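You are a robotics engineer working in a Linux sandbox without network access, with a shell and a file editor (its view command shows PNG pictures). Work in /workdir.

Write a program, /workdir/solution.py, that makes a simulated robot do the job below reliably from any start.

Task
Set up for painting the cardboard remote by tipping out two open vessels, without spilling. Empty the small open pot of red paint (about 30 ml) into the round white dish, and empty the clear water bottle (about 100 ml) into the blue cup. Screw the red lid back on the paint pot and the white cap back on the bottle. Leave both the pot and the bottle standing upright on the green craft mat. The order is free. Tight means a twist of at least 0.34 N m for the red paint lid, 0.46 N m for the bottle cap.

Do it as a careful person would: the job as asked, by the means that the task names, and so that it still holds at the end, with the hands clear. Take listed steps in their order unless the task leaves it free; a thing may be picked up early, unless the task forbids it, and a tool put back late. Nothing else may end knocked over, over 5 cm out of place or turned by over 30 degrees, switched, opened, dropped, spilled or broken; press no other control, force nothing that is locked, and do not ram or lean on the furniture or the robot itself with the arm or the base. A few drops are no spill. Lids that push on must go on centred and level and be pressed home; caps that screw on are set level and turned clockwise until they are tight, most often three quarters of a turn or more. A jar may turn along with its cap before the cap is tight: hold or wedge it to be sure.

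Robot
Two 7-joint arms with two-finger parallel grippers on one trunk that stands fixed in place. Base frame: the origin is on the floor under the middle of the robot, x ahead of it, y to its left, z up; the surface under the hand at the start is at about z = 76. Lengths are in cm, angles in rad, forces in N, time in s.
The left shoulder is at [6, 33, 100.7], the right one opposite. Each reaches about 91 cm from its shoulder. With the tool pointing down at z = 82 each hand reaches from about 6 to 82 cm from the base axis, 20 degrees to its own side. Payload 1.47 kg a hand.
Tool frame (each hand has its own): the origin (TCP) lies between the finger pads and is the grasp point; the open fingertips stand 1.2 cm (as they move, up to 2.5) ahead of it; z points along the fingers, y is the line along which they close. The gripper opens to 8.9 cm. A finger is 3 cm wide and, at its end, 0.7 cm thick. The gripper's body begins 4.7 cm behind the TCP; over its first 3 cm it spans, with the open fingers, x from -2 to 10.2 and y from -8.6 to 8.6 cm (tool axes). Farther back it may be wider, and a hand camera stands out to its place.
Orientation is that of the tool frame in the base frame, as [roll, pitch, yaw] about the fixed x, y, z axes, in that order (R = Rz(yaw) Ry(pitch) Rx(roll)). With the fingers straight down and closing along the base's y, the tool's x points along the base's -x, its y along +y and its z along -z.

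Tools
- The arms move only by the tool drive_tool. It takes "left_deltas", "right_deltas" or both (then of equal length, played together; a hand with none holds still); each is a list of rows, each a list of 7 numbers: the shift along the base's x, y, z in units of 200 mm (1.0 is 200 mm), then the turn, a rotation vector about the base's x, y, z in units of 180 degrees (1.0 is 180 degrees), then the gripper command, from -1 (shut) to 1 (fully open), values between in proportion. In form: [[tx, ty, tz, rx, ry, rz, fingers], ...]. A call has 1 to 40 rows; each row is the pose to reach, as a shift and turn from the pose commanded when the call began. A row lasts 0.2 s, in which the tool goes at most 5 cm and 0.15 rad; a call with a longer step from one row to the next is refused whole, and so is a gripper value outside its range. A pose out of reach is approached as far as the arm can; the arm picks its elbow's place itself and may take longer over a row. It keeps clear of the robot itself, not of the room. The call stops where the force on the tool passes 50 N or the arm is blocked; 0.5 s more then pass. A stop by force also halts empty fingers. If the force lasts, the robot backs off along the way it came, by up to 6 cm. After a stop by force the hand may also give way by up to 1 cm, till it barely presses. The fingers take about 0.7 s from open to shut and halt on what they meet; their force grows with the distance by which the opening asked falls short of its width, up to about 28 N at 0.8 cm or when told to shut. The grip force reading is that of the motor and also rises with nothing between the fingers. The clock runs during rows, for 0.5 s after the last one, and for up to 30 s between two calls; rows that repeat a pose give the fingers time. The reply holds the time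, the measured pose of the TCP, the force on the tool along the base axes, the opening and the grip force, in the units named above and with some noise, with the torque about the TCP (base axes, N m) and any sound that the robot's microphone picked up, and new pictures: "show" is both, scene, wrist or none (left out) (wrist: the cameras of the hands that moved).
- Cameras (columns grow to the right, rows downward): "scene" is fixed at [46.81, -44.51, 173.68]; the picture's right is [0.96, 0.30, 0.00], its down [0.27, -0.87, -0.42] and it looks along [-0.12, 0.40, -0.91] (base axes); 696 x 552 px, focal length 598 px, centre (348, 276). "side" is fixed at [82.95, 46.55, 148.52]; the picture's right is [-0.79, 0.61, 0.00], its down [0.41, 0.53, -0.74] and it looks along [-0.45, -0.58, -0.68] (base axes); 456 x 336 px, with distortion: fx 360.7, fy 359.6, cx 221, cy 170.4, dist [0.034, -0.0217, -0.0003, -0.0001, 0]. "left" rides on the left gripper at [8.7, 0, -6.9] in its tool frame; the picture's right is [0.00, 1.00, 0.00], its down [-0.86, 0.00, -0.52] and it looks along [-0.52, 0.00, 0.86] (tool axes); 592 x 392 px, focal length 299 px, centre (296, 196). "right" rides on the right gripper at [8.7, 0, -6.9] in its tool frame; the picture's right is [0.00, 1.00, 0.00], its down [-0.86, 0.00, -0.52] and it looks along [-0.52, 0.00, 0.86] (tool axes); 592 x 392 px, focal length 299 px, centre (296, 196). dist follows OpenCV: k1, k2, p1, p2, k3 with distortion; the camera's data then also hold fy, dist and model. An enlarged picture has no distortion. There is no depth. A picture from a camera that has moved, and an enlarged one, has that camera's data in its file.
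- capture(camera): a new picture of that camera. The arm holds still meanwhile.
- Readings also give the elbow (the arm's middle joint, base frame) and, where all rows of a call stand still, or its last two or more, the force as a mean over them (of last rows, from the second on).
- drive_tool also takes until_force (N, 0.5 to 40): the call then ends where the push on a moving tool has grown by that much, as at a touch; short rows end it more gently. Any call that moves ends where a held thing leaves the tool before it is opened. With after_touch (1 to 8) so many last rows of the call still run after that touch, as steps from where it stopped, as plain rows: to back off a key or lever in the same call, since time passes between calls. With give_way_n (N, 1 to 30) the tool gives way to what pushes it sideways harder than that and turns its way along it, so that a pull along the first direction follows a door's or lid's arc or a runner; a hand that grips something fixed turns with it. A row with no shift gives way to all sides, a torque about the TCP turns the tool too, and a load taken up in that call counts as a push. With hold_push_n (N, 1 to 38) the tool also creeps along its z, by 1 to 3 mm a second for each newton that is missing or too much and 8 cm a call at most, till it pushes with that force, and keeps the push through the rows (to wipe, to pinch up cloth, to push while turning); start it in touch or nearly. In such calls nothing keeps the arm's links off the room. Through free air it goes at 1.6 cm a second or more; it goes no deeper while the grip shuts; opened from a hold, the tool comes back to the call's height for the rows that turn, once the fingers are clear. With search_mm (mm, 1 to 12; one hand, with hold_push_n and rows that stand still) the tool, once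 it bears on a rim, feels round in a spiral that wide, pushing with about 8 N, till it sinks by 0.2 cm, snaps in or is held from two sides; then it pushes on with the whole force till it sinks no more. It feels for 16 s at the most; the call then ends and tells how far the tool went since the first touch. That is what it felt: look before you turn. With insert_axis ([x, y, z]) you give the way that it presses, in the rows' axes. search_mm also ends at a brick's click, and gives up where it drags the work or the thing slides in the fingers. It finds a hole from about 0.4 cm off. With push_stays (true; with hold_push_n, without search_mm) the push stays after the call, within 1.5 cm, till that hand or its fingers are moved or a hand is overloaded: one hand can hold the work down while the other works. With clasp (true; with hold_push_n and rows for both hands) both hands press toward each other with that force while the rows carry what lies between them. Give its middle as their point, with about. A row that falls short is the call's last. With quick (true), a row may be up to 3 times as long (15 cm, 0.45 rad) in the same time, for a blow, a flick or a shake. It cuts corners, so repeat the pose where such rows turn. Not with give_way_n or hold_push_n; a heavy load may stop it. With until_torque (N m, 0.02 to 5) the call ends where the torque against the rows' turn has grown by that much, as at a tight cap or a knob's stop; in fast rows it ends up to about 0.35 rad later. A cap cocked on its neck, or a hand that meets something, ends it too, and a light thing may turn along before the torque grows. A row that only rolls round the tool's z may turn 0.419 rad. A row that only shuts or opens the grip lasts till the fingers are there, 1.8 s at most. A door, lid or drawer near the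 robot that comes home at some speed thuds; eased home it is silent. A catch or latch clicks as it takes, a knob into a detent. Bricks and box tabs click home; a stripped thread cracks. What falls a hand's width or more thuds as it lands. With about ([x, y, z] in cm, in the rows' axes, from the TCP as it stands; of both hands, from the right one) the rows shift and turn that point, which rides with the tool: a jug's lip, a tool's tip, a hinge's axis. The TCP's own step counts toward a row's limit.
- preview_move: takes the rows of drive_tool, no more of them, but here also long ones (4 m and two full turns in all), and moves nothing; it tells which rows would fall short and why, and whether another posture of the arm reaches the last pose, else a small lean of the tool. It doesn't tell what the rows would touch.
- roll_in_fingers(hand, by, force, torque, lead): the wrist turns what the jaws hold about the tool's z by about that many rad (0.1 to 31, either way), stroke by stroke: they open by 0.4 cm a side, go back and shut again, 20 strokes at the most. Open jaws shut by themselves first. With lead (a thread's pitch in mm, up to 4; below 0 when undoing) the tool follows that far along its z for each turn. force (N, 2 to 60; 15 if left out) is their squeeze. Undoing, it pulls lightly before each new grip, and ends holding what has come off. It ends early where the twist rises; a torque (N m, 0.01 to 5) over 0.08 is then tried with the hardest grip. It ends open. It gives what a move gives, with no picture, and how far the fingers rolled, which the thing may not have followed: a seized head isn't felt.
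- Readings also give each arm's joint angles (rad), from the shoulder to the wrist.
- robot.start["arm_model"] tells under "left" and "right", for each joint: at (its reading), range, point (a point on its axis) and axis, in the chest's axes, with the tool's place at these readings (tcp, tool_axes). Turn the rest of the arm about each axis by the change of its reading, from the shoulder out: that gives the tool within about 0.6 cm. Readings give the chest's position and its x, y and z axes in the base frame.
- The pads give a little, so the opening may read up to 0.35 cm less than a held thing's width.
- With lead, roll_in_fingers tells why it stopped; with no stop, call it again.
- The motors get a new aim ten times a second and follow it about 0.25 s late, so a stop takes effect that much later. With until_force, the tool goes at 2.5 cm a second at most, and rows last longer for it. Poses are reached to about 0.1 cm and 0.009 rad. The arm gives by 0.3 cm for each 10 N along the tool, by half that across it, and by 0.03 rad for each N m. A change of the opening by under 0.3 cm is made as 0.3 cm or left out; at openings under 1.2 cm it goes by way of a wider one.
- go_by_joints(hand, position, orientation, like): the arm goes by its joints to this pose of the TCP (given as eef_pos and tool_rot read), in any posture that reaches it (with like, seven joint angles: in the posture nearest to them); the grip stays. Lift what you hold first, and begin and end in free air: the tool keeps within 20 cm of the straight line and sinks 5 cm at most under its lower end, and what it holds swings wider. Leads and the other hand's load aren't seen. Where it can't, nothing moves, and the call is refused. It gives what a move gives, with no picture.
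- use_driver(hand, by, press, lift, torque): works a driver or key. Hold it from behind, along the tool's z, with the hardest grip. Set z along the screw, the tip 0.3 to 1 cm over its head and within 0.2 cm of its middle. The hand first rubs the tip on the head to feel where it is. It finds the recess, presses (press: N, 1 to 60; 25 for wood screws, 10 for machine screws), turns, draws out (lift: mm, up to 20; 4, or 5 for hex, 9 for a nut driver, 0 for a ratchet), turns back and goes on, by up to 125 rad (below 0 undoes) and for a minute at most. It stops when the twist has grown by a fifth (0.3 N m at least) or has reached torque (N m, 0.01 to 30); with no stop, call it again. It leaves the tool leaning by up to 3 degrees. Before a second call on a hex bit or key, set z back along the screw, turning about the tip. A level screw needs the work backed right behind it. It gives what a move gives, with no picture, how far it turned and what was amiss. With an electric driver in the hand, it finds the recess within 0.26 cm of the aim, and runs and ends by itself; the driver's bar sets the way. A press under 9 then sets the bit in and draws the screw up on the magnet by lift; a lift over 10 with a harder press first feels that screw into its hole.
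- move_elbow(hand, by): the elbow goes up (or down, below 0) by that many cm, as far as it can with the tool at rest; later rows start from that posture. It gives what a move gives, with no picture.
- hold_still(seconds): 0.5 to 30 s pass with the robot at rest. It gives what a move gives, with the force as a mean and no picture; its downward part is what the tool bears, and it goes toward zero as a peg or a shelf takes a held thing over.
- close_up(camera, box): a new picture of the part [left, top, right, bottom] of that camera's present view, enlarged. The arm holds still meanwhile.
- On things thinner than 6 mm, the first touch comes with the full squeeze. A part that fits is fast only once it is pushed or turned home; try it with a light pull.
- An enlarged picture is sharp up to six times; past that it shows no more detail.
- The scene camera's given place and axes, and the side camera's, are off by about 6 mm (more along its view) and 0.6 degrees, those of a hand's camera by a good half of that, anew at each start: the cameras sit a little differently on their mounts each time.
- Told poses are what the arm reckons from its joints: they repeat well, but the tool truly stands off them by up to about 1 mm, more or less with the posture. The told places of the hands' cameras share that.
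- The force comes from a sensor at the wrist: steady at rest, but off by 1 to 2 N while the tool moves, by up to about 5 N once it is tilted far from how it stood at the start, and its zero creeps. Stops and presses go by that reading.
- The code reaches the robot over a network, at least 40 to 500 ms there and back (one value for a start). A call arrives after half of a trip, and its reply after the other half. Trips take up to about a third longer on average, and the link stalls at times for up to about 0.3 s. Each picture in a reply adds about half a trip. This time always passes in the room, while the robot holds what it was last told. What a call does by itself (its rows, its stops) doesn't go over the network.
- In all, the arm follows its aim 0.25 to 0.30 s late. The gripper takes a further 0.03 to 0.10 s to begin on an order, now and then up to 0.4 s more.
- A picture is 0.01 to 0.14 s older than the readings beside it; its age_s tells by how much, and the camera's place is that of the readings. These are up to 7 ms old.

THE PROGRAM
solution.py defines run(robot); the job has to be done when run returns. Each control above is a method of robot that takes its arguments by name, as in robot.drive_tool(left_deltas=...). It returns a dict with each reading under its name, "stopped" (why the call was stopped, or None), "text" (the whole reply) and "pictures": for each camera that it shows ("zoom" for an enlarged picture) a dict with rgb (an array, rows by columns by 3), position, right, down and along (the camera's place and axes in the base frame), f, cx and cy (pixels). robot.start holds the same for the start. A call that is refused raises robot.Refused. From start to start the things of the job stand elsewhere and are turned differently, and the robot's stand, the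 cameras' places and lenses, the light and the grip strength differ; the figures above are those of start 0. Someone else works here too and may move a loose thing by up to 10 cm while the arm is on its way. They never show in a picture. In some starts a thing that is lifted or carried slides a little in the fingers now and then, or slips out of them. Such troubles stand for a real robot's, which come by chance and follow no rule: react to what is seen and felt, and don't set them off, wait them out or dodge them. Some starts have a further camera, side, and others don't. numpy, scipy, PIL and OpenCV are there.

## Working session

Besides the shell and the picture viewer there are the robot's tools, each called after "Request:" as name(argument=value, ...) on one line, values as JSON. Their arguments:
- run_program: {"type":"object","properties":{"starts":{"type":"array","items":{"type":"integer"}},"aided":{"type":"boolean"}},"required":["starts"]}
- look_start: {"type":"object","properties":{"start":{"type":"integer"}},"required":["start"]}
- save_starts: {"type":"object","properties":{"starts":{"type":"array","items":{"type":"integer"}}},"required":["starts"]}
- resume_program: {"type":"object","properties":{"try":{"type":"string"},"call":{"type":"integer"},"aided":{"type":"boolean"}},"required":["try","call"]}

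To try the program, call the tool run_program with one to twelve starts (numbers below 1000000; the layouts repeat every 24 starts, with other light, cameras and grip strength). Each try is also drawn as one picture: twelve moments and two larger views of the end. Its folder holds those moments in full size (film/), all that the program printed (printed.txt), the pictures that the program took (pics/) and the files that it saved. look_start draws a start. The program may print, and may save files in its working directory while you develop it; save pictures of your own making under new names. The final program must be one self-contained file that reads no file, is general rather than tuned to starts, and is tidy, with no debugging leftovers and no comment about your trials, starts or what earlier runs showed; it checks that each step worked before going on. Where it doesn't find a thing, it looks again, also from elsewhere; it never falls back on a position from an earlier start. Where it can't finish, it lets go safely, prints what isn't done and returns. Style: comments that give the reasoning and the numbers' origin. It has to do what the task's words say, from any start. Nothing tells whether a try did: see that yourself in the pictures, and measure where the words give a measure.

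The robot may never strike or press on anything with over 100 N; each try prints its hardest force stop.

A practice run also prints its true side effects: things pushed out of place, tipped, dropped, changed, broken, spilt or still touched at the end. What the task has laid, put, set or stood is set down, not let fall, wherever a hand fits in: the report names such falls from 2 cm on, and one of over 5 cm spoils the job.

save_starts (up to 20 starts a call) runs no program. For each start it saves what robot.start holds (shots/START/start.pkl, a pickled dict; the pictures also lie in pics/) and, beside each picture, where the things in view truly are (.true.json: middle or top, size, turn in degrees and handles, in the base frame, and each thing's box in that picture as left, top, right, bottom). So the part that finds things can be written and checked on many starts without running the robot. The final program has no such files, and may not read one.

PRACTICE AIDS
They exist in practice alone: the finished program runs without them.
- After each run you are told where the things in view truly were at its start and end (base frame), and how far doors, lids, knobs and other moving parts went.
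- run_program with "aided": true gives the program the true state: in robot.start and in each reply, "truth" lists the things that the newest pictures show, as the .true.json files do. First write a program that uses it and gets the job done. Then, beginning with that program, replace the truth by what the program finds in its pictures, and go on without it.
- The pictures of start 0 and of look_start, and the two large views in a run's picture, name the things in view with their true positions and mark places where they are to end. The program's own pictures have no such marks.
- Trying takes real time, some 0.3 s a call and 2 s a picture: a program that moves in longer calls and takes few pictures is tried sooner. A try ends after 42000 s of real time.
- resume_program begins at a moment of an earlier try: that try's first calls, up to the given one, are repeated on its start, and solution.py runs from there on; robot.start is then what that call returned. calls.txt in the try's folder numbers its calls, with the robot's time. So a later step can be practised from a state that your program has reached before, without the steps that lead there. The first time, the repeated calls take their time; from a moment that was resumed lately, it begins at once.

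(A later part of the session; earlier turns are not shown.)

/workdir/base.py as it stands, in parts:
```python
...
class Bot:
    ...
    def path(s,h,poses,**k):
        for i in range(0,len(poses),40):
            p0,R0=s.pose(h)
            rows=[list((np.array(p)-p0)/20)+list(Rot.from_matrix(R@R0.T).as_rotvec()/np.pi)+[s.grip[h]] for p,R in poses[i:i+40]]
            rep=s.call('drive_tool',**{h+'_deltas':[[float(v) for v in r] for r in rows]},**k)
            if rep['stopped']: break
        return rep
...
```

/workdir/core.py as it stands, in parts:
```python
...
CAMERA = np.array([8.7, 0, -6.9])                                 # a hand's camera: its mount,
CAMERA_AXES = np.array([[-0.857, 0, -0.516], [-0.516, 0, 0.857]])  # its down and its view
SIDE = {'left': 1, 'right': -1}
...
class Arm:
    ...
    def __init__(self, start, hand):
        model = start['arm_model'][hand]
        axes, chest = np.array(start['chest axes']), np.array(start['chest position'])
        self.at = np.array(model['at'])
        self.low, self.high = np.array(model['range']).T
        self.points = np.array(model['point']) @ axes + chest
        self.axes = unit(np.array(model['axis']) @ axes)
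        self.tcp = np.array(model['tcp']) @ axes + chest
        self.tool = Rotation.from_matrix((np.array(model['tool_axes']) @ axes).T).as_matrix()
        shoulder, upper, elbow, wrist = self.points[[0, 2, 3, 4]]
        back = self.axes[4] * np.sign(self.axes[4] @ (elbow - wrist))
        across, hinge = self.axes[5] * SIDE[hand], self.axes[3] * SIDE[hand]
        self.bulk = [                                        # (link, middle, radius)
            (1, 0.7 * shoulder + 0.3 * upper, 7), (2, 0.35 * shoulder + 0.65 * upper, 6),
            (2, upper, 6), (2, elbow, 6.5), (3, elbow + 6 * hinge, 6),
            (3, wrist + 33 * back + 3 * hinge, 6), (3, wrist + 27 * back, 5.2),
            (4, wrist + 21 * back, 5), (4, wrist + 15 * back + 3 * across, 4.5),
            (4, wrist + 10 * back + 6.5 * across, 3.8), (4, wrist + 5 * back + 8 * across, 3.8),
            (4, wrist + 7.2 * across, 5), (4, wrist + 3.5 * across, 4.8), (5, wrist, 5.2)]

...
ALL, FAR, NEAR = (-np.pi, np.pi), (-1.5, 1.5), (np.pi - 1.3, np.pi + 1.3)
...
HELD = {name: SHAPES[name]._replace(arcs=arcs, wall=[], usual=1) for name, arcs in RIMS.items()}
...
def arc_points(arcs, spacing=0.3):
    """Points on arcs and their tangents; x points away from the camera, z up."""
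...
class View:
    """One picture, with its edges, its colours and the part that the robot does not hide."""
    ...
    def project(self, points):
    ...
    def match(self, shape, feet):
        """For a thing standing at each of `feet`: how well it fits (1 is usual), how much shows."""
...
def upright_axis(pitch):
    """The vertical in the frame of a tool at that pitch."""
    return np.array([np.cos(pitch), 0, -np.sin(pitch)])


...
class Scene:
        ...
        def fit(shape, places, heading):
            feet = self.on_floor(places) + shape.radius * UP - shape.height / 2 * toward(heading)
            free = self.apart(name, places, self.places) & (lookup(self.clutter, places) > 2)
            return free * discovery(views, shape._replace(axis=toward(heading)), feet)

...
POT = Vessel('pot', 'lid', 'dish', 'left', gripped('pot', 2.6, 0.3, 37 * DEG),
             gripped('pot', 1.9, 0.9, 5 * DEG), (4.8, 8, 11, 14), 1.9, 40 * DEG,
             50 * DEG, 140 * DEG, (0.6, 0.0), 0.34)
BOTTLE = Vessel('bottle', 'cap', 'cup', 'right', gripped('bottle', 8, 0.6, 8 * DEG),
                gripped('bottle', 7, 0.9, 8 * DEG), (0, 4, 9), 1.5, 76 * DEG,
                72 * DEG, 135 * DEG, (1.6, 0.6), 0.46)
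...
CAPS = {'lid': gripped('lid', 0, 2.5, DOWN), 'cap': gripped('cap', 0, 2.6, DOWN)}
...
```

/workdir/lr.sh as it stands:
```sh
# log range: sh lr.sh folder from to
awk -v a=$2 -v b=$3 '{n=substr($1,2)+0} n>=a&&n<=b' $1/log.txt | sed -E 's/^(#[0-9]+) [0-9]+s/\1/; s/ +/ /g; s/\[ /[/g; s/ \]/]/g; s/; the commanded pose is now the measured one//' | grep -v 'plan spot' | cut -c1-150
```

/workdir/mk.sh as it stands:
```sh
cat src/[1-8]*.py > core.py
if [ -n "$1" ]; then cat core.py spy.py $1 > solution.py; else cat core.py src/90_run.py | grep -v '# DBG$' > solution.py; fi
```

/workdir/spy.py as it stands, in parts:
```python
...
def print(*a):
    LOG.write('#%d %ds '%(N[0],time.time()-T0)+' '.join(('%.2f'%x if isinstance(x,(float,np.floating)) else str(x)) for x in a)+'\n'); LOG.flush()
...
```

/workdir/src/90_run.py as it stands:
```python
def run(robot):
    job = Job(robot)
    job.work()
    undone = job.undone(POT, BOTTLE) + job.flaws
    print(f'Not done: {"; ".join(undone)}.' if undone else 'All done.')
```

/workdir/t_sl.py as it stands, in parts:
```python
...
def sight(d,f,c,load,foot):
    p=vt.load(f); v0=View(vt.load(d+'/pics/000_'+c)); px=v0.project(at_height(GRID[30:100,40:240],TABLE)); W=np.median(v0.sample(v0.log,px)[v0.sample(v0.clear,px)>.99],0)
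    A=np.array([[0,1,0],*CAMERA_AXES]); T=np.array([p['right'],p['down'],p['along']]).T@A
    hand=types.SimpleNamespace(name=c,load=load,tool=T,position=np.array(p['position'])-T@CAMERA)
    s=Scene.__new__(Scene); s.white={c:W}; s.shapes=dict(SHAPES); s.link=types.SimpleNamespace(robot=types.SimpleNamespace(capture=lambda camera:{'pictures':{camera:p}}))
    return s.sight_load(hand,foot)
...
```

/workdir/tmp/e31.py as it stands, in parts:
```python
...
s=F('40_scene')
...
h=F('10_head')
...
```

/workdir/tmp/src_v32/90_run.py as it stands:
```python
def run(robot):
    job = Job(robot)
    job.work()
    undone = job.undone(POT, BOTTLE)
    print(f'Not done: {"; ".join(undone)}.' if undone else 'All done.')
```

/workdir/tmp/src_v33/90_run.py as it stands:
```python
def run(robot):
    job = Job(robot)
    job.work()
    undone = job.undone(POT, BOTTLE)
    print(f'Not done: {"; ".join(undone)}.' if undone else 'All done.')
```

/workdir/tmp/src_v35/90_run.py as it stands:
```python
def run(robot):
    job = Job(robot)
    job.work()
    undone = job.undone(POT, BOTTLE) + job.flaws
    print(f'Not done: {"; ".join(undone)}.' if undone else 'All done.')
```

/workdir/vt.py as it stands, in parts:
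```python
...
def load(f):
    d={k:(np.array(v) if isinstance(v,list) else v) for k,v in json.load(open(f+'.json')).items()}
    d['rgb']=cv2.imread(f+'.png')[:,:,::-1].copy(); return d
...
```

```bash
cd /workdir && sh mk.sh && grep -v "wanted\|plan spot" runs/035_start92/log.txt | head -50 | cut -c1-150; grep "Looking\|undone\|twists" runs/035_start92/log.txt | cut -c1-150
```

```text
#6 125s gap 4.07 [26.1   8.09 81.43 -2.27  0.64 -0.  ]
#7 126s in hand pot [-0.72 -0.08  0.64] 0.40 0.20
#7 126s grip pot gap -1.03
#7 126s SLID [-1.6 -0.   1.2]
#7 126s Looking again the pot has slid in the left hand
#14 163s    true pot left [-2.95  0.01 -0.55] -> world [42.4 30.8 78.7] tilt 0 yaw -64.00
#17 170s plan delivered at z 83.28 to [44.98 26.51 80.78 -1.04  0.65  0.  ]
#30 206s survey lid 0.1 cup 0.4 cap 0.5 dish 0.2 bottle 0.3 pot 0.4 mat area 642 real 206
#30 206s plan pour 0.94 heads -80.00 -130.00
#44 237s    true pot world [42.4 30.8 78.7] -> left [ 0.04 -0.06  0.01] tilt 0 yaw -65.00
#45 238s in hand pot [-0.14 -0.08 -0.19] 0.65
#48 241s plan pour 0.94 heads -80.00 -130.00
#50 259s in hand pot [-0.05  0.   -0.06] 0.64 0.64
#50 259s grip pot gap 0.00
#67 1165s lighter 0.43
#68 1166s red 0.06
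#69 1167s red 1.00
#70 1168s in hand pot [-0.06  0.08  0.05] 0.55 0.55
#70 1168s grip pot gap 0.00
#76 1204s    true pot left [ 0.04 -0.06  0.01] -> world [48.  9. 79.] tilt 0 yaw -75.00
#79 1211s plan delivered at z 81.33 to [48.    9.04 79.08 -1.57  0.65  0.  ]
#79 1211s plan top 0.95 [29.   16.64 83.5  -1.31  1.57  0.  ]
#87 1229s sight lid [29.06 16.67 76.  ] [29.15 16.73 76.  ] [29.08 16.68 76.  ] 0.99 0.99 0.89 0.88
#90 1237s    true lid world [29.1 16.7 76.6] -> left [ 0.04 -0.04  1.89] tilt 0 yaw -90.00
#91 1239s    true lid left [ 0.04 -0.04  1.89] -> world [29.2 16.7 76.6] tilt 0 yaw -90.00
#93 1248s    true lid world [29.2 16.7 76.6] -> left [-0.03 -0.03  1.88] tilt 0 yaw -90.00
#94 1249s in hand lid [-0.24  0.    0.16] 0.91
#105 1284s sight pot [47.63  8.67 76.3 ] [47.98  9.01 76.3 ] [47.94  8.88 76.3 ] 0.99 1.00 0.89 0.95
#107 1289s in hand lid [0. 0. 0.] 0.79 0.79
#107 1289s grip lid gap 0.00
#109 1301s depth 0.51
#110 1336s    true pot world [48.  9. 79.] -> world [48.1  8.7 79. ] tilt 0 yaw -101.00
#113 1354s    true pot world [48.1  8.7 79. ] -> world [48.  9. 79.] tilt 0 yaw -150.00
#114 1358s snug 0.79 turned 320.00
#115 1363s    true lid left [-0.03 -0.03  1.88] -> world [48.   9.1 81.5] tilt 0 yaw 55.00
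#117 1367s    true lid world [48.   9.1 81.5] -> left [0.02 0.03 1.88] tilt 0 yaw 55.00
#118 1373s    true pot world [48.  9. 79.] -> world [48.   9.1 83.8] tilt 0 yaw -150.00
#122 1400s    true pot world [48.   9.1 83.8] -> right [0.83 0.02 0.85] tilt 0 yaw -150.00
#122 1400s    true lid left [0.02 0.03 1.88] -> right [3.32 0.02 0.63] tilt 0 yaw 55.00
#126 1413s twists [0.   0.27 0.42 0.48] z 83.41 turned 0.26
#127 1417s    true pot right [0.83 0.02 0.85] -> world [48.1  9.  83.8] tilt 0 yaw -152.00
#127 1417s    true lid right [3.32 0.02 0.63] -> left [-0.05  0.03  1.9 ] tilt 0 yaw 39.00
#129 1424s    true pot world [48.1  9.  83.8] -> world [48.1  9.  83.1] tilt 0 yaw -151.00
#130 1441s    true pot world [48.1  9.  83.1] -> world [48.1  9.  79. ] tilt 0 yaw -151.00
#133 1459s    true lid left [-0.05  0.03  1.9 ] -> world [48.1  9.  81.5] tilt 0 yaw 39.00
#149 1502s survey pot 0.2 cup 0.4 cap 0.5 bottle 0.3 dish 0.3 mat area 642 real 1502
#149 1502s plan pour 0.67 heads 90.00 160.00
#163 1532s    true bottle world [ 41.3 -15.2  84.4] -> right [ 0.39 -0.02  0.5 ] tilt 0 yaw 166.00
#164 1532s in hand bottle [-0.09 -0.4   1.06] 0.62
#167 1535s plan pour 0.94 heads 90.00 160.00
#7 126s Looking again the pot has slid in the left hand
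#126 1413s twists [0.   0.27 0.42 0.48] z 83.41 turned 0.26
#222 2115s Looking again: the cap has slid in the right hand.
#274 2271s Looking again: the cap has slid in the right hand.
#325 2447s Looking again: the cap has slid in the right hand.
#377 2600s Looking again: the cap has slid in the right hand.
#448 2835s twists [0.   0.24 0.5  0.62 0.72] z 94.70 turned 0.35
#470 2895s undone []
```

View /workdir/runs/035_start92/film.png

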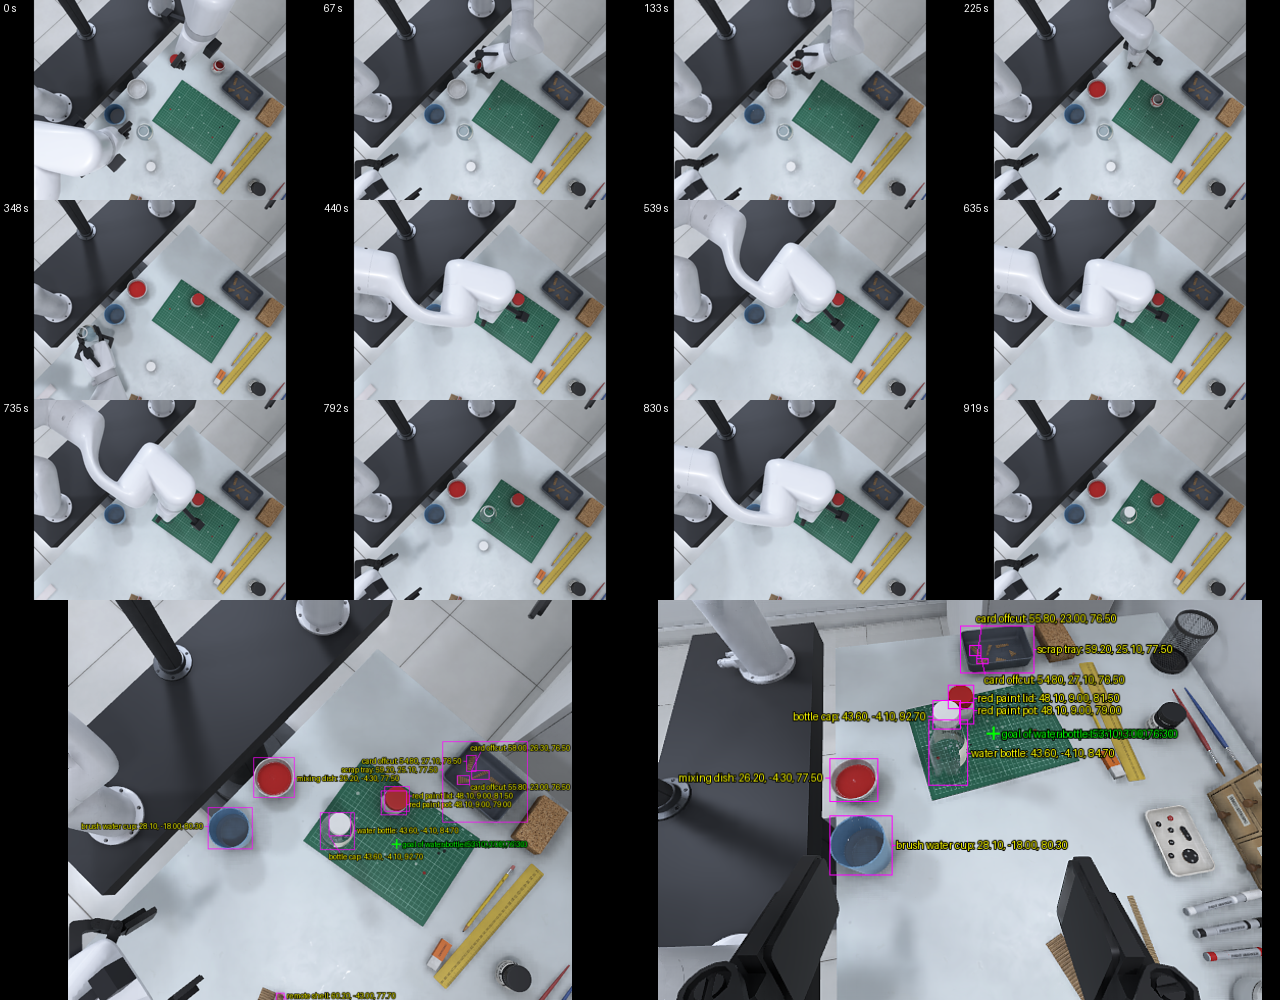

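```bash
cd /workdir && sh lr.sh runs/035_start92 190 440 | grep -v "wanted\|plan spot\|true mat\| grip " | cut -c1-150
```

```text
#191 true bottle right [0.39 -0.02 0.5] -> world [43.3 -4. 84.7] tilt 0 yaw -155.00
#194 plan delivered at z 86.78 to [43.58 -4.46 84.38 2.27 0.14 0.]
#194 plan top 0.95 [51.69 -23.2 83.6 1.31 1.57 0.]
#202 sight cap [51.65 -23.21 76.] [51.46 -23.19 76.] [52.29 -23.53 76.] 0.97 0.97 0.66 0.62
#205 true cap world [52. -23.4 76.8] -> right [0. 0.02 1.83] tilt 0 yaw -90.00
#206 true cap right [0. 0.02 1.83] -> world [51.9 -23.4 76.8] tilt 0 yaw -90.00
#208 true cap world [51.9 -23.4 76.8] -> right [0.04 0.03 1.82] tilt 0 yaw -90.00
#209 in hand cap [-0.4 -0.4 0.56] 0.40
#213 true cap right [0.04 0.03 1.82] -> right [0.14 0.03 2.51] tilt 0 yaw -93.00
#220 sight bottle [43.26 -4.03 76.3] [42.86 -3.65 76.3] [43.59 -4.37 76.3] 0.96 0.96 0.72 0.75
#222 in hand cap [0.08 -0.08 0.72] 0.64 0.09
#222 SLID [0.08 -0.08 0.72]
#222 Looking again: the cap has slid in the right hand.
#229 true cap right [0.14 0.03 2.51] -> world [44.1 18.8 76.8] tilt 0 yaw 120.00
#232 plan delivered at z 98.84 to [44.12 18.84 79.34 3.47 1.57 0.]
#245 survey pot 0.2 cup 0.4 cap 0.1 dish 0.3 bottle 0.2 mat area 642 real 2192
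#245 plan top 0.95 [44.04 18.91 83.6 -0.26 1.57 0.]
#253 sight cap [44.09 19.07 76.] [44.14 19.23 76.] [43.87 18.37 76.] 0.97 0.97 0.77 0.66
#256 true cap world [44.1 18.8 76.8] -> right [-0.09 -0.01 1.81] tilt 0 yaw 120.00
#257 true cap right [-0.09 -0.01 1.81] -> world [44.1 18.8 76.8] tilt 0 yaw 120.00
#259 true cap world [44.1 18.8 76.8] -> right [0.03 0.06 1.82] tilt 0 yaw 120.00
#260 in hand cap [-0.64 -0.16 -0.72] 0.39
#272 sight bottle [43.14 -3.84 76.3] [42.99 -3.54 76.3] [43.46 -4.45 76.3] 0.96 0.96 0.74 0.75
#274 in hand cap [0.16 -0.32 1.2] 0.48 0.25
#274 SLID [0.16 -0.32 1.2]
#274 Looking again: the cap has slid in the right hand.
#281 true cap right [0.03 0.06 1.82] -> world [50.2 -14. 76.8] tilt 0 yaw -130.00
#284 plan delivered at z 99.32 to [50.19 -14. 79.82 3.16 1.57 0.]
#297 survey pot 0.2 cup 0.4 cap 0.3 dish 0.3 bottle 0.3 mat area 642 real 2371
#297 plan top 0.88 [49.95 -13.77 90.6 1.57 1.57 0.]
#305 sight cap [49.88 -13.89 76.] [49.71 -14.04 76.] [50.62 -13.95 76.] 0.98 0.98 0.73 0.75
#308 true cap world [50.2 -14. 76.8] -> right [-0.07 0. 1.8] tilt 0 yaw -130.00
#309 true cap right [-0.07 0. 1.8] -> world [50.2 -14. 76.8] tilt 0 yaw -130.00
#311 true cap world [50.2 -14. 76.8] -> right [0.02 0.03 1.81] tilt 0 yaw -131.00
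#312 in hand cap [-0.48 -0.48 0.72] 0.49
#316 true cap right [0.02 0.03 1.81] -> right [0.02 -0.01 2.49] tilt 0 yaw -130.00
#323 sight bottle [43.14 -3.9 76.3] [42.86 -3.63 76.3] [43.59 -4.37 76.3] 0.96 0.96 0.74 0.74
#325 in hand cap [-0. 0. 0.56] 0.66 0.16
#325 SLID [-0. 0. 0.56]
#325 Looking again: the cap has slid in the right hand.
#332 true cap right [0.02 -0.01 2.49] -> world [44.1 18.8 76.8] tilt 0 yaw 69.00
#335 plan delivered at z 98.67 to [44.03 18.81 79.17 3.46 1.57 0.]
#348 survey pot 0.2 cup 0.4 cap 0.1 dish 0.3 bottle 0.2 mat area 642 real 2526
#348 plan top 0.95 [44.11 18.87 83.6 -0.26 1.57 0.]
#356 sight cap [44.16 19.08 76.] [44.21 19.26 76.] [43.94 18.37 76.] 0.97 0.97 0.75 0.66
#359 true cap world [44.1 18.8 76.8] -> right [0.02 -0.02 1.75] tilt 0 yaw 68.00
#360 true cap right [0.02 -0.02 1.75] -> world [44.1 18.8 76.8] tilt 0 yaw 68.00
#362 true cap world [44.1 18.8 76.8] -> right [-0.02 0.01 1.78] tilt 0 yaw 68.00
#363 in hand cap [-0.72 -0.16 -0.64] 0.40
#375 sight bottle [43.12 -3.87 76.3] [42.95 -3.56 76.3] [43.47 -4.44 76.3] 0.96 0.96 0.75 0.75
#377 in hand cap [0.16 -0.32 1.28] 0.45 0.24
#377 SLID [0.16 -0.32 1.28]
#377 Looking again: the cap has slid in the right hand.
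#384 true cap right [-0.02 0.01 1.78] -> world [50.3 -14. 76.8] tilt 0 yaw 176.00
#387 plan delivered at z 99.36 to [50.16 -13.99 79.86 3.18 1.57 0.]
#400 survey pot 0.2 cup 0.4 cap 0.4 dish 0.3 bottle 0.3 mat area 642 real 2684
#400 plan top 0.88 [49.99 -13.79 90.6 1.31 1.57 0.]
#408 sight cap [49.88 -13.83 76.] [49.72 -13.93 76.] [50.65 -14.08 76.] 0.97 0.98 0.72 0.73
#411 true cap world [50.3 -14. 76.8] -> right [0.05 -0.07 1.88] tilt 0 yaw 176.00
#412 true cap right [0.05 -0.07 1.88] -> world [50.3 -14.1 76.8] tilt 0 yaw 176.00
#414 true cap world [50.3 -14.1 76.8] -> right [0.13 0.07 1.86] tilt 0 yaw 176.00
#415 in hand cap [-0.4 -0.4 0.56] 0.52
#426 sight bottle [43.1 -3.86 76.3] [42.89 -3.64 76.3] [43.58 -4.36 76.3] 0.96 0.96 0.75 0.74
#428 in hand cap [0. -0.08 -0.08] 0.53 0.53
#430 depth 0.96
#435 snug 1.17 turned 320.00
#436 true cap right [0.13 0.07 1.86] -> world [43.3 -4.2 92.7] tilt 0 yaw 69.00
#438 true cap world [43.3 -4.2 92.7] -> right [0.16 -0.06 2.01] tilt 0 yaw 69.00
#439 true bottle world [43.3 -4. 84.7] -> world [43.4 -4.1 88.7] tilt 0 yaw 128.00
```

```bash
cd /workdir && cat > t_jn.py <<'E'
from t_sl import *
import re
LOADS={'pot':POT.grip,'bottle':BOTTLE.grip,**CAPS}
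def near(o,f,x,r=.13): return f[np.linalg.norm(o-x,axis=1)<r].max(initial=0)
def events(d):
    calls=[l.split() for l in open(d+'/calls.txt')]; calls=[c for c in calls if c and c[0].isdigit()]
    caps=[int(c[0]) for c in calls if c[-1] in('capture','close_up')]
    fs=[f[:-4] for f in sorted(glob.glob(d+'/pics/*.png')) if not os.path.basename(f).startswith('000')]
    pic=dict(zip(caps[::-1],fs[::-1]))
    L=open(d+'/log.txt').read().splitlines(); out=[]; true=None
    # refused calls are numbered in calls.txt but not in the log: walk forward
    off=41 if d.endswith('035_start92') else 0
    for l in L:
        m=re.search(r'true (\w+) (left|right) \[(.*)\] -> (left|right) \[(.*)\] tilt',l)
        if m and out and m[1]==out[-1][0]: true=true+np.fromstring(m[5],sep=' ')-np.fromstring(m[3],sep=' ')
        m=re.match(r'#(\d+) \S+ in hand (\w+) \[(.*)\] (.*)',l)
        if not m: continue
        n=int(m[1]); first=len(m[4].split())==1
        if first: true=np.zeros(3)
        out.append((m[2],first,pic.get(n+off),true.copy()))
    return out if len(calls)-off-int(L[-1].split()[0][1:]) in(0,1) else []
if __name__=='__main__':
  for d in sys.argv[1:]:
    for name,first,f,true in events(d):
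        if f is None or f.split('_')[-1] not in SIDE: print(d,'??',name,f); continue
        c=f.split('_')[-1]; load=LOADS[name]
        if first:
            o0,f0=sight(d,f,c,load,load.foot); b=o0[np.argmax(f0-.06*(o0**2).sum(1))]; p0=f
        else:
            o,f1=sight(d,f,c,load,load.foot+b); i=np.argmax(f1-.1*np.linalg.norm(np.cross(o,upright_axis(load.pitch)),axis=1))
            al=f1[i]>.1+1.3*near(o,f1,0)
            if al or np.linalg.norm(true)>.1: print(d[5:],name,os.path.basename(p0),os.path.basename(f),'ALARM' if al else 'miss','true',true,'seen',o[i],'f1 new/old %.2f %.2f  f0 old/new %.2f %.2f'%(f1[i],near(o,f1,0),near(o0,f0,b),near(o0,f0,b+o[i])),flush=True)
E
cat par.sh; sh par.sh t_jn.py runs/029_* runs/030_* runs/031_* runs/034_* runs/035_* | sort -k2,2 | cut -c1-190
```

```text
export OMP_NUM_THREADS=1 OPENBLAS_NUM_THREADS=1; sh mk.sh; f=$1; shift
echo "$@" | tr ' ' '\n' | xargs -P2 -n3 python $f | sort -n
029_start59 bottle 241_right 247_right ALARM true [0. 0. 0.] seen [ 0.06  0.24 -0.17] f1 new/old 0.66 0.38  f0 old/new 0.59 0.36
029_start59 bottle 241_right 265_right miss true [-0.03 -0.09 -0.24] seen [ 0.02  0.16 -0.41] f1 new/old 0.67 0.49  f0 old/new 0.59 0.40
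029_start63 bottle 214_right 220_right ALARM true [0. 0. 0.] seen [-0.11 -0.16 -0.23] f1 new/old 0.60 0.34  f0 old/new 0.57 0.33
029_start63 bottle 214_right 226_right ALARM true [0. 0. 0.] seen [-0.11 -0.16 -0.23] f1 new/old 0.61 0.34  f0 old/new 0.57 0.33
029_start63 bottle 214_right 244_right ALARM true [-0.05 -0.02 -0.4 ] seen [ 0.    0.   -0.57] f1 new/old 0.61 0.37  f0 old/new 0.57 0.33
034_start101 bottle 194_right 200_right ALARM true [-0.49  0.04 -0.27] seen [-0.42 -0.16 -1.23] f1 new/old 0.53 0.02  f0 old/new 0.56 0.02
034_start102 bottle 218_left 243_left miss true [-0.08  0.09  0.02] seen [-0.06  0.    0.17] f1 new/old 0.59 0.56  f0 old/new 0.57 0.58
034_start68 bottle 193_right 199_right ALARM true [-0.82 -0.08 -0.15] seen [-0.74  0.08 -1.27] f1 new/old 0.47 0.02  f0 old/new 0.63 0.03
034_start87 bottle 190_right 196_right ALARM true [0. 0. 0.] seen [-0.18 -0.08 -0.14] f1 new/old 0.68 0.31  f0 old/new 0.60 0.20
034_start87 bottle 190_right 202_right ALARM true [0. 0. 0.] seen [-0.19 -0.08 -0.22] f1 new/old 0.64 0.24  f0 old/new 0.60 0.16
034_start87 bottle 190_right 221_right ALARM true [0. 0. 0.] seen [-0.19  0.   -0.22] f1 new/old 0.68 0.27  f0 old/new 0.60 0.18
029_start59 cap 291_right 306_right miss true [-0.12 -0.11 -0.25] seen [ 0.    0.   -0.24] f1 new/old 0.53 0.43  f0 old/new 0.46 0.43
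029_start60 cap 196_right 211_right ALARM true [ 0.   -0.03 -0.35] seen [-0.16 -0.08 -0.24] f1 new/old 0.51 0.14  f0 old/new 0.38 0.27
029_start63 cap 273_right 288_right ALARM true [ 0.07  0.04 -0.26] seen [-0.08  0.   -0.24] f1 new/old 0.38 0.22  f0 old/new 0.37 0.27
031_start68 cap 231_right 246_right ALARM true [-0.06 -0.09 -0.79] seen [ 0.    0.   -0.88] f1 new/old 0.41 0.08  f0 old/new 0.41 0.17
031_start69 cap 237_right 252_right ALARM true [ 0.07 -0.05  0.82] seen [0.08 0.   0.72] f1 new/old 0.58 0.03  f0 old/new 0.42 0.17
031_start74 cap 272_right 287_right ALARM true [ 0.04  0.08 -0.26] seen [-0.16 -0.08 -0.24] f1 new/old 0.47 0.21  f0 old/new 0.49 0.23
031_start74 cap 326_right 341_right ALARM true [0. 0. 0.] seen [ 0.48  0.   -0.32] f1 new/old 0.57 0.35  f0 old/new 0.30 0.26
031_start75 cap 223_right 238_right ALARM true [-0.09  0.01 -0.4 ] seen [-0.16  0.   -0.16] f1 new/old 0.38 0.21  f0 old/new 0.38 0.29
031_start78 cap 258_right 273_right miss true [-0.18 -0.24  0.02] seen [-0.16  0.    0.16] f1 new/old 0.46 0.45  f0 old/new 0.43 0.43
034_start101 cap 294_right 309_right miss true [ 0.18 -0.01 -0.22] seen [ 0.    0.   -0.24] f1 new/old 0.53 0.45  f0 old/new 0.44 0.35
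034_start102 cap 270_right 285_right ALARM true [0. 0. 0.] seen [-0.8   0.16  0.88] f1 new/old 0.41 0.21  f0 old/new 0.35 0.39
034_start68 cap 295_right 310_right ALARM true [-0.1   0.06 -0.51] seen [ 0.   -0.08 -0.64] f1 new/old 0.44 0.17  f0 old/new 0.42 0.26
031_start68 pot 043_left 078_left ALARM true [0. 0. 0.] seen [0.27 0.08 0.5 ] f1 new/old 0.67 0.20  f0 old/new 0.67 0.26
031_start70 pot 041_left 048_left ALARM true [-2.17  0.1   1.44] seen [-2.4   0.    1.61] f1 new/old 0.63 0.16  f0 old/new 0.75 0.13
031_start71 pot 041_left 075_left ALARM true [-0.67 -0.03  0.23] seen [-0.62  0.    0.37] f1 new/old 0.55 0.30  f0 old/new 0.74 0.36
031_start74 pot 041_left 075_left miss true [-0.53  0.03 -0.23] seen [-0.37  0.    0.18] f1 new/old 0.64 0.49  f0 old/new 0.77 0.53
031_start75 pot 042_left 075_left ALARM true [0. 0. 0.] seen [0.06 0.   0.35] f1 new/old 0.71 0.45  f0 old/new 0.70 0.40
031_start76 pot 044_left 078_left ALARM true [ 0.28 -0.02  0.41] seen [0.34 0.   0.45] f1 new/old 0.73 0.25  f0 old/new 0.73 0.27
031_start77 pot 041_left 048_left ALARM true [-2.48  0.01  1.83] seen [-3.15  0.    2.07] f1 new/old 0.59 0.15  f0 old/new 0.63 0.22
031_start77 pot 097_left 129_left miss true [-0.03 -0.16 -0.01] seen [-0.05  0.   -0.06] f1 new/old 0.62 0.62  f0 old/new 0.67 0.67
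034_start102 pot 070_left 105_left miss true [-0.08  0.25 -0.04] seen [0. 0. 0.] f1 new/old 0.62 0.62  f0 old/new 0.70 0.70
034_start68 pot 043_left 079_left miss true [-0.06  0.01 -0.25] seen [-0.05  0.   -0.06] f1 new/old 0.62 0.62  f0 old/new 0.75 0.75Traceback (most recent call last):
  File "/workdir/t_jn.py", line 24, in <module>
    for name,first,f,true in events(d):
                             ~~~~~~^^^
  File "/workdir/t_jn.py", line 20, in events
    out.append((m[2],first,pic.get(n+off),true.copy()))
                                          ^^^^^^^^^
AttributeError: 'NoneType' object has no attribute 'copy'
```

```bash
cd /workdir && sed -i 's/if first: true=np.zeros(3)/if first: true=np.zeros(3)\n        if true is None: continue/' t_jn.py && python t_jn.py runs/035_* | cut -c1-190
```

```text
Traceback (most recent call last):
  File "/workdir/t_jn.py", line 29, in <module>
    o0,f0=sight(d,f,c,load,load.foot); b=o0[np.argmax(f0-.06*(o0**2).sum(1))]; p0=f
          ~~~~~^^^^^^^^^^^^^^^^^^^^^^
  File "/workdir/t_sl.py", line 8, in sight
    p=vt.load(f); v0=View(vt.load(d+'/pics/000_'+c)); px=v0.project(at_height(GRID[30:100,40:240],TABLE)); W=np.median(v0.sample(v0.log,px)[v0.sample(v0.clear,px)>.99],0)
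                          ~~~~~~~^^^^^^^^^^^^^^^^^^
  File "/workdir/vt.py", line 5, in load
    d={k:(np.array(v) if isinstance(v,list) else v) for k,v in json.load(open(f+'.json')).items()}
                                                                         ~~~~^^^^^^^^^^^
FileNotFoundError: [Errno 2] No such file or directory: 'runs/035_start92/pics/000_left.json'
```

```bash
cd /workdir && sed -i "s|v0=View(vt.load(d+'/pics/000_'+c))|v0=View(vt.load(d.replace('035_','033_')+'/pics/000_'+c))|" t_sl.py && python t_jn.py runs/035_* | cut -c1-190
```

```text
035_start92 cap 281_right 294_right ALARM true [0.1  0.   0.69] seen [-0.08  0.    0.8 ] f1 new/old 0.64 0.11  f0 old/new 0.39 0.16
035_start92 cap 333_right 347_right ALARM true [0. 0. 0.] seen [ 0.24 -0.32  1.12] f1 new/old 0.49 0.25  f0 old/new 0.39 0.27
035_start92 cap 386_right 399_right ALARM true [ 0.   -0.04  0.68] seen [-0.    0.    0.56] f1 new/old 0.65 0.15  f0 old/new 0.48 0.12
035_start92 cap 438_right 452_right ALARM true [0. 0. 0.] seen [ 0.08 -0.32  1.28] f1 new/old 0.45 0.24  f0 old/new 0.39 0.24
```

```bash
cd /workdir && cat > t_j2.py <<'E'
from t_jn import *
ims=[]
for d,n in (('035_start92',333),('035_start92',347),('035_start92',281),('035_start92',294),('034_start102',270),('034_start102',285),('031_start74',326),('031_start74',341)):
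    d='runs/'+d; f='%s/pics/%03d_right'%(d,n); load=CAPS['cap']; o,fit=sight(d,f,'right',load,load.foot); b=o[np.argmax(fit-.06*(o**2).sum(1))]
    p=vt.load(f); A=np.array([[0,1,0],*CAMERA_AXES]); T=np.array([p['right'],p['down'],p['along']]).T@A; pos=np.array(p['position'])-T@CAMERA
    v=View(p); im=cv2.resize(p['rgb'][:,:,::-1],None,fx=2,fy=2,interpolation=cv2.INTER_CUBIC)
    for q in v.project(pos+T@(load.foot+b)+arc_points([(1.87,1.6,ALL)])[:,:3]): cv2.circle(im,tuple(int(2*c+.5) for c in q),1,(0,0,255),-1)
    im=im[330:730,392:792].copy(); cv2.putText(im,'%d %s %.2f'%(n,b,fit.max()),(3,16),0,.5,(255,0,0),1); ims.append(im)
cv2.imwrite('tmp/h.png',np.vstack([np.hstack(ims[:4]),np.hstack(ims[4:])]))
E
python t_j2.py
```

```text
(no output)
```

View /workdir/tmp/h.png

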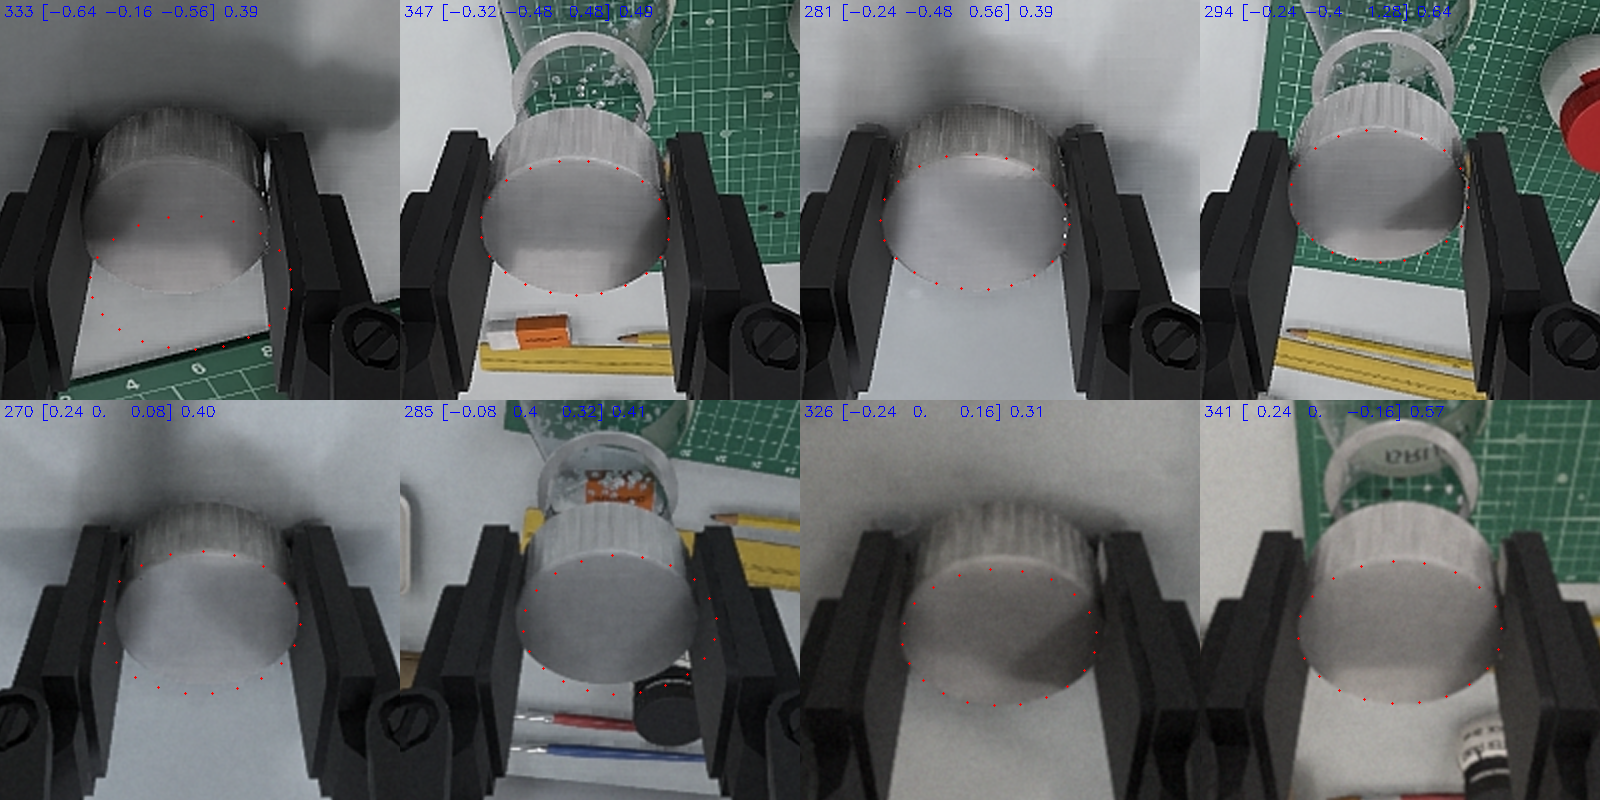

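```bash
cd /workdir && cat > t_j3.py <<'E'
from t_jn import *
import core
oc=View.colour
View.colour=lambda s,n: np.ones(s.log.shape[:2],np.float32) if n=='any' else oc(s,n)
VAR={'now':HELD['cap'],'any':HELD['cap']._replace(colour='any')}
out=[]
for d in sys.argv[1:]:
    E=[e for e in events(d) if e[0]=='cap']
    for (n,a,f0n,_),(n,b,f1n,true) in zip(E,E[1:]):
        if not a or b: continue
        c='right'; load=CAPS['cap']; row='%s %s true %.2f'%(d[5:],f0n[-9:-6],np.linalg.norm(true))
        for k,sh in VAR.items():
            HELD['cap']=sh
            o0,f0=sight(d,f0n,c,load,load.foot)
            for pr in ((.06,) if k=='now' else (.06,.02)):
                bb=o0[np.argmax(f0-pr*(o0**2).sum(1))]
                o,f1=sight(d,f1n,c,load,load.foot+bb); i=np.argmax(f1-.1*np.linalg.norm(o[:,:2],axis=1))
                al=f1[i]>.1+1.3*near(o,f1,0)
                row+=' | %s %s %.2f/%.2f %.2f/%.2f'%('ALARM' if al else '-    ',np.round(bb,1),near(o0,f0,bb),near(o0,f0,bb+o[i]),f1[i],near(o,f1,0))
        print(row,flush=True)
E
sh par.sh t_j3.py runs/029_* runs/030_* runs/031_* runs/034_* runs/035_* | sed 's/  */ /g; s/_start/_/; s/0\./\./g' | cut -c1-170
```

```text
029_56 257 true .00 | - [-.2 .7 -.2] .41/.09 .39/.27 | - [-.2 .7 -.2] .41/.09 .39/.27 | - [-.2 .7 -.2] .41/.09 .39/.27
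029_57 263 true .00 | - [-.3 .2 .4] .38/.38 .56/.54 | - [-.3 .2 .4] .38/.38 .56/.54 | - [-.3 .2 .4] .38/.38 .56/.54
029_58 262 true .00 | - [-. -.2 .2] .42/.42 .52/.52 | - [-. -.2 .2] .42/.42 .52/.52 | - [-. -.2 .2] .42/.42 .52/.52
029_59 291 true .30 | - [-.2 -.2 .4] .46/.43 .53/.43 | - [-.2 -.2 .4] .46/.43 .53/.43 | - [-.2 -.2 .4] .46/.43 .53/.43
029_60 196 true .35 | ALARM [.1 .1 .1] .38/.27 .51/.14 | ALARM [.1 .1 .1] .38/.27 .51/.14 | ALARM [-.1 .1 .3] .38/.29 .52/.17
029_60 254 true .00 | - [-.2 . .5] .26/.26 .46/.46 | - [-.2 . .4] .45/.45 .46/.46 | - [-.2 . .4] .45/.45 .46/.46
029_60 459 true .00 | - [-.5 .1 .4] .49/.41 .50/.40 | - [-.5 .1 .4] .51/.43 .50/.40 | - [-.6 .1 .5] .52/.43 .50/.36
029_61 343 true .00 | - [-.6 .1 .6] .44/.43 .53/.54 | - [-.6 .1 .6] .44/.43 .53/.54 | - [-.7 .1 .7] .44/.44 .54/.54
029_62 245 true .00 | - [-.1 . . ] .43/.42 .51/.49 | - [-.1 . . ] .43/.42 .51/.49 | - [-.1 . . ] .43/.42 .51/.49
029_63 273 true .27 | ALARM [.1 . .2] .37/.27 .38/.22 | ALARM [.1 . .2] .37/.27 .38/.22 | ALARM [-. . .4] .37/.27 .38/.15
029_64 264 true .00 | - [ .2 . -.3] .45/.41 .52/.48 | - [ .2 . -.3] .45/.41 .52/.48 | - [ .2 . -.3] .45/.41 .52/.48
029_65 286 true .00 | - [-.6 -.2 .6] .47/.45 .56/.53 | - [-.6 -.2 .6] .47/.45 .56/.53 | - [-.7 -.2 .6] .48/.45 .56/.50
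029_66 280 true .00 | - [ .2 -.1 . ] .39/.39 .50/.48 | - [ .2 -.1 . ] .39/.39 .50/.48 | - [ .3 -.1 -.2] .39/.39 .49/.50
029_67 270 true .00 | - [ .3 .2 -.2] .42/.41 .52/.49 | - [ .3 .2 -.2] .42/.41 .52/.49 | - [ .3 .2 -.2] .42/.41 .52/.49
031_68 231 true .80 | ALARM [-.4 . .3] .41/.17 .41/.08 | ALARM [-.4 . .3] .41/.00 .48/.08 | ALARM [-.4 . .3] .41/.00 .48/.08
031_68 288 true .00 | - [-.2 . .2] .39/.39 .43/.42 | - [-.2 . .2] .39/.39 .43/.42 | - [-.3 . .2] .39/.39 .43/.43
031_69 237 true .82 | ALARM [-.2 .2 .2] .42/.17 .58/.03 | ALARM [-.2 .2 .2] .42/.17 .58/.03 | ALARM [-.2 .2 .2] .42/.17 .58/.03
031_69 295 true .00 | - [ . .2 -.1] .45/.45 .48/.46 | - [ . .2 -.1] .45/.45 .48/.47 | - [ . .2 -.1] .45/.45 .48/.47
031_70 276 true .00 | - [ .2 -.2 -.7] .48/.48 .50/.50 | - [ .2 -.2 -.7] .48/.48 .50/.50 | - [ .2 -.2 -.7] .48/.48 .50/.50
031_71 243 true .00 | - [-.1 . .9] .50/.48 .48/.47 | - [-.1 . .9] .50/.48 .48/.47 | - [-.2 . 1. ] .50/.48 .48/.45
031_72 322 true .00 | - [.4 . .3] .41/.40 .54/.53 | - [.4 . .3] .41/.40 .54/.53 | - [.6 .1 . ] .42/.42 .53/.52
031_73 233 true .00 | - [-.4 -.1 .9] .41/.36 .61/.56 | - [-.4 -.1 .9] .41/.36 .61/.56 | - [-.4 -.1 .9] .41/.36 .61/.56
031_74 272 true .27 | ALARM [ .4 .1 -.3] .49/.23 .47/.21 | ALARM [ .4 .1 -.3] .49/.23 .47/.21 | ALARM [ .4 .1 -.3] .49/.23 .47/.21
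031_74 326 true .00 | ALARM [-.2 . .2] .30/.26 .57/.35 | ALARM [-.2 . .2] .33/.28 .57/.35 | ALARM [-.2 . .2] .33/.28 .57/.35
031_75 223 true .41 | ALARM [-.2 . .2] .38/.29 .38/.21 | ALARM [-.2 . .2] .38/.29 .38/.21 | - [-.6 -.1 .8] .40/.28 .39/.23
031_75 281 true .00 | - [-.3 . .5] .47/.46 .49/.49 | - [-.3 . .5] .47/.46 .49/.49 | - [-.4 . .6] .47/.46 .49/.47
031_76 234 true .00 | - [ .1 -.2 .5] .42/.42 .44/.37 | - [ .1 -.2 .5] .42/.42 .44/.37 | - [-.5 -.3 1.1] .48/.44 .45/.39
031_77 277 true .00 | - [.1 . .2] .34/.37 .53/.34 | - [.1 . .2] .34/.37 .53/.34 | - [-.6 .2 1. ] .39/.39 .53/.53
031_78 258 true .30 | - [-. -.1 .6] .43/.43 .46/.45 | - [-. -.1 .6] .43/.43 .48/.47 | - [-.3 . 1. ] .45/.44 .47/.45
031_79 285 true .00 | - [ .1 -.1 .4] .44/.08 .41/.28 | - [ .1 -.1 .4] .52/.08 .41/.28 | - [ .1 -.1 .4] .52/.08 .41/.28
034_101 294 true .28 | - [-.2 -.2 -.1] .44/.35 .53/.45 | - [-.2 -.2 -.1] .44/.35 .53/.45 | - [-.2 -.2 -.1] .44/.35 .53/.45
034_102 270 true .00 | ALARM [.2 . .1] .35/.39 .41/.21 | ALARM [.2 . .1] .35/.39 .41/.21 | - [-.5 .2 1. ] .39/.39 .41/.41
034_102 327 true .00 | - [-.4 .2 .9] .42/.42 .46/.45 | - [-.4 .2 .9] .42/.42 .46/.45 | - [-.6 .2 1.2] .45/.43 .47/.45
034_68 295 true .52 | ALARM [-.3 . .3] .42/.26 .44/.17 | ALARM [-.3 . .3] .42/.26 .44/.17 | ALARM [-.3 . .3] .42/.26 .44/.17
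034_68 349 true .00 | - [-.2 . . ] .71/.68 .46/.42 | - [-.2 . . ] .71/.68 .46/.42 | - [-.2 . .1] .71/.68 .46/.43
034_68 403 true .00 | - [-.2 . . ] .73/.71 .48/.44 | - [-.2 . . ] .73/.71 .48/.44 | - [-.2 . .1] .73/.71 .48/.46
034_68 457 true .00 | - [-.2 . . ] .66/.66 .43/.43 | - [-.2 . . ] .66/.66 .43/.43 | - [-.2 . . ] .66/.66 .43/.43
034_76 246 true .00 | - [-.1 -.2 .6] .42/.41 .48/.45 | - [-.1 -.2 .6] .42/.41 .48/.45 | - [-.2 -.2 .7] .42/.41 .48/.47
034_87 248 true .00 | - [-.2 . .5] .39/.38 .53/.49 | - [-.2 . .5] .39/.38 .53/.49 | - [-.2 . .6] .39/.38 .53/.51
034_92 242 true .00 | - [-.4 -.5 .6] .40/.39 .50/.50 | - [-.4 -.5 .6] .40/.39 .50/.50 | - [-.5 -.5 .7] .40/.40 .50/.50
034_96 290 true .00 | - [-.3 -.3 .4] .43/.42 .50/.45 | - [-.3 -.3 .4] .43/.42 .50/.45 | - [-.4 -.3 .5] .43/.42 .50/.47
034_98 291 true .00 | - [-.2 .1 -.2] .46/.46 .52/.51 | - [-.2 .1 -.2] .46/.46 .52/.51 | - [-.2 .1 -.2] .46/.46 .52/.51
035_92 281 true .70 | ALARM [-.2 -.5 .6] .39/.16 .64/.11 | ALARM [-.2 -.5 .6] .39/.16 .64/.11 | ALARM [-.3 -.5 .6] .39/.16 .64/.11
035_92 333 true .00 | ALARM [-.6 -.2 -.6] .39/.27 .49/.25 | ALARM [-.6 -.2 -.6] .39/.27 .49/.25 | ALARM [-.6 -.2 -.6] .39/.27 .49/.25
035_92 386 true .68 | ALARM [-.4 -.5 .7] .48/.12 .65/.15 | ALARM [-.4 -.5 .7] .48/.12 .65/.15 | ALARM [-.5 -.5 .8] .48/.15 .65/.14
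035_92 438 true .00 | ALARM [-.6 -.2 -.6] .39/.24 .45/.24 | ALARM [-.6 -.2 -.6] .39/.24 .45/.24 | ALARM [-.6 -.2 -.6] .39/.24 .45/.24
035_92 491 true .00 | - [-.2 -.4 .6] .48/.48 .52/.51 | - [-.2 -.4 .6] .48/.48 .52/.51 | - [-.5 -.4 .9] .51/.49 .52/.51
```

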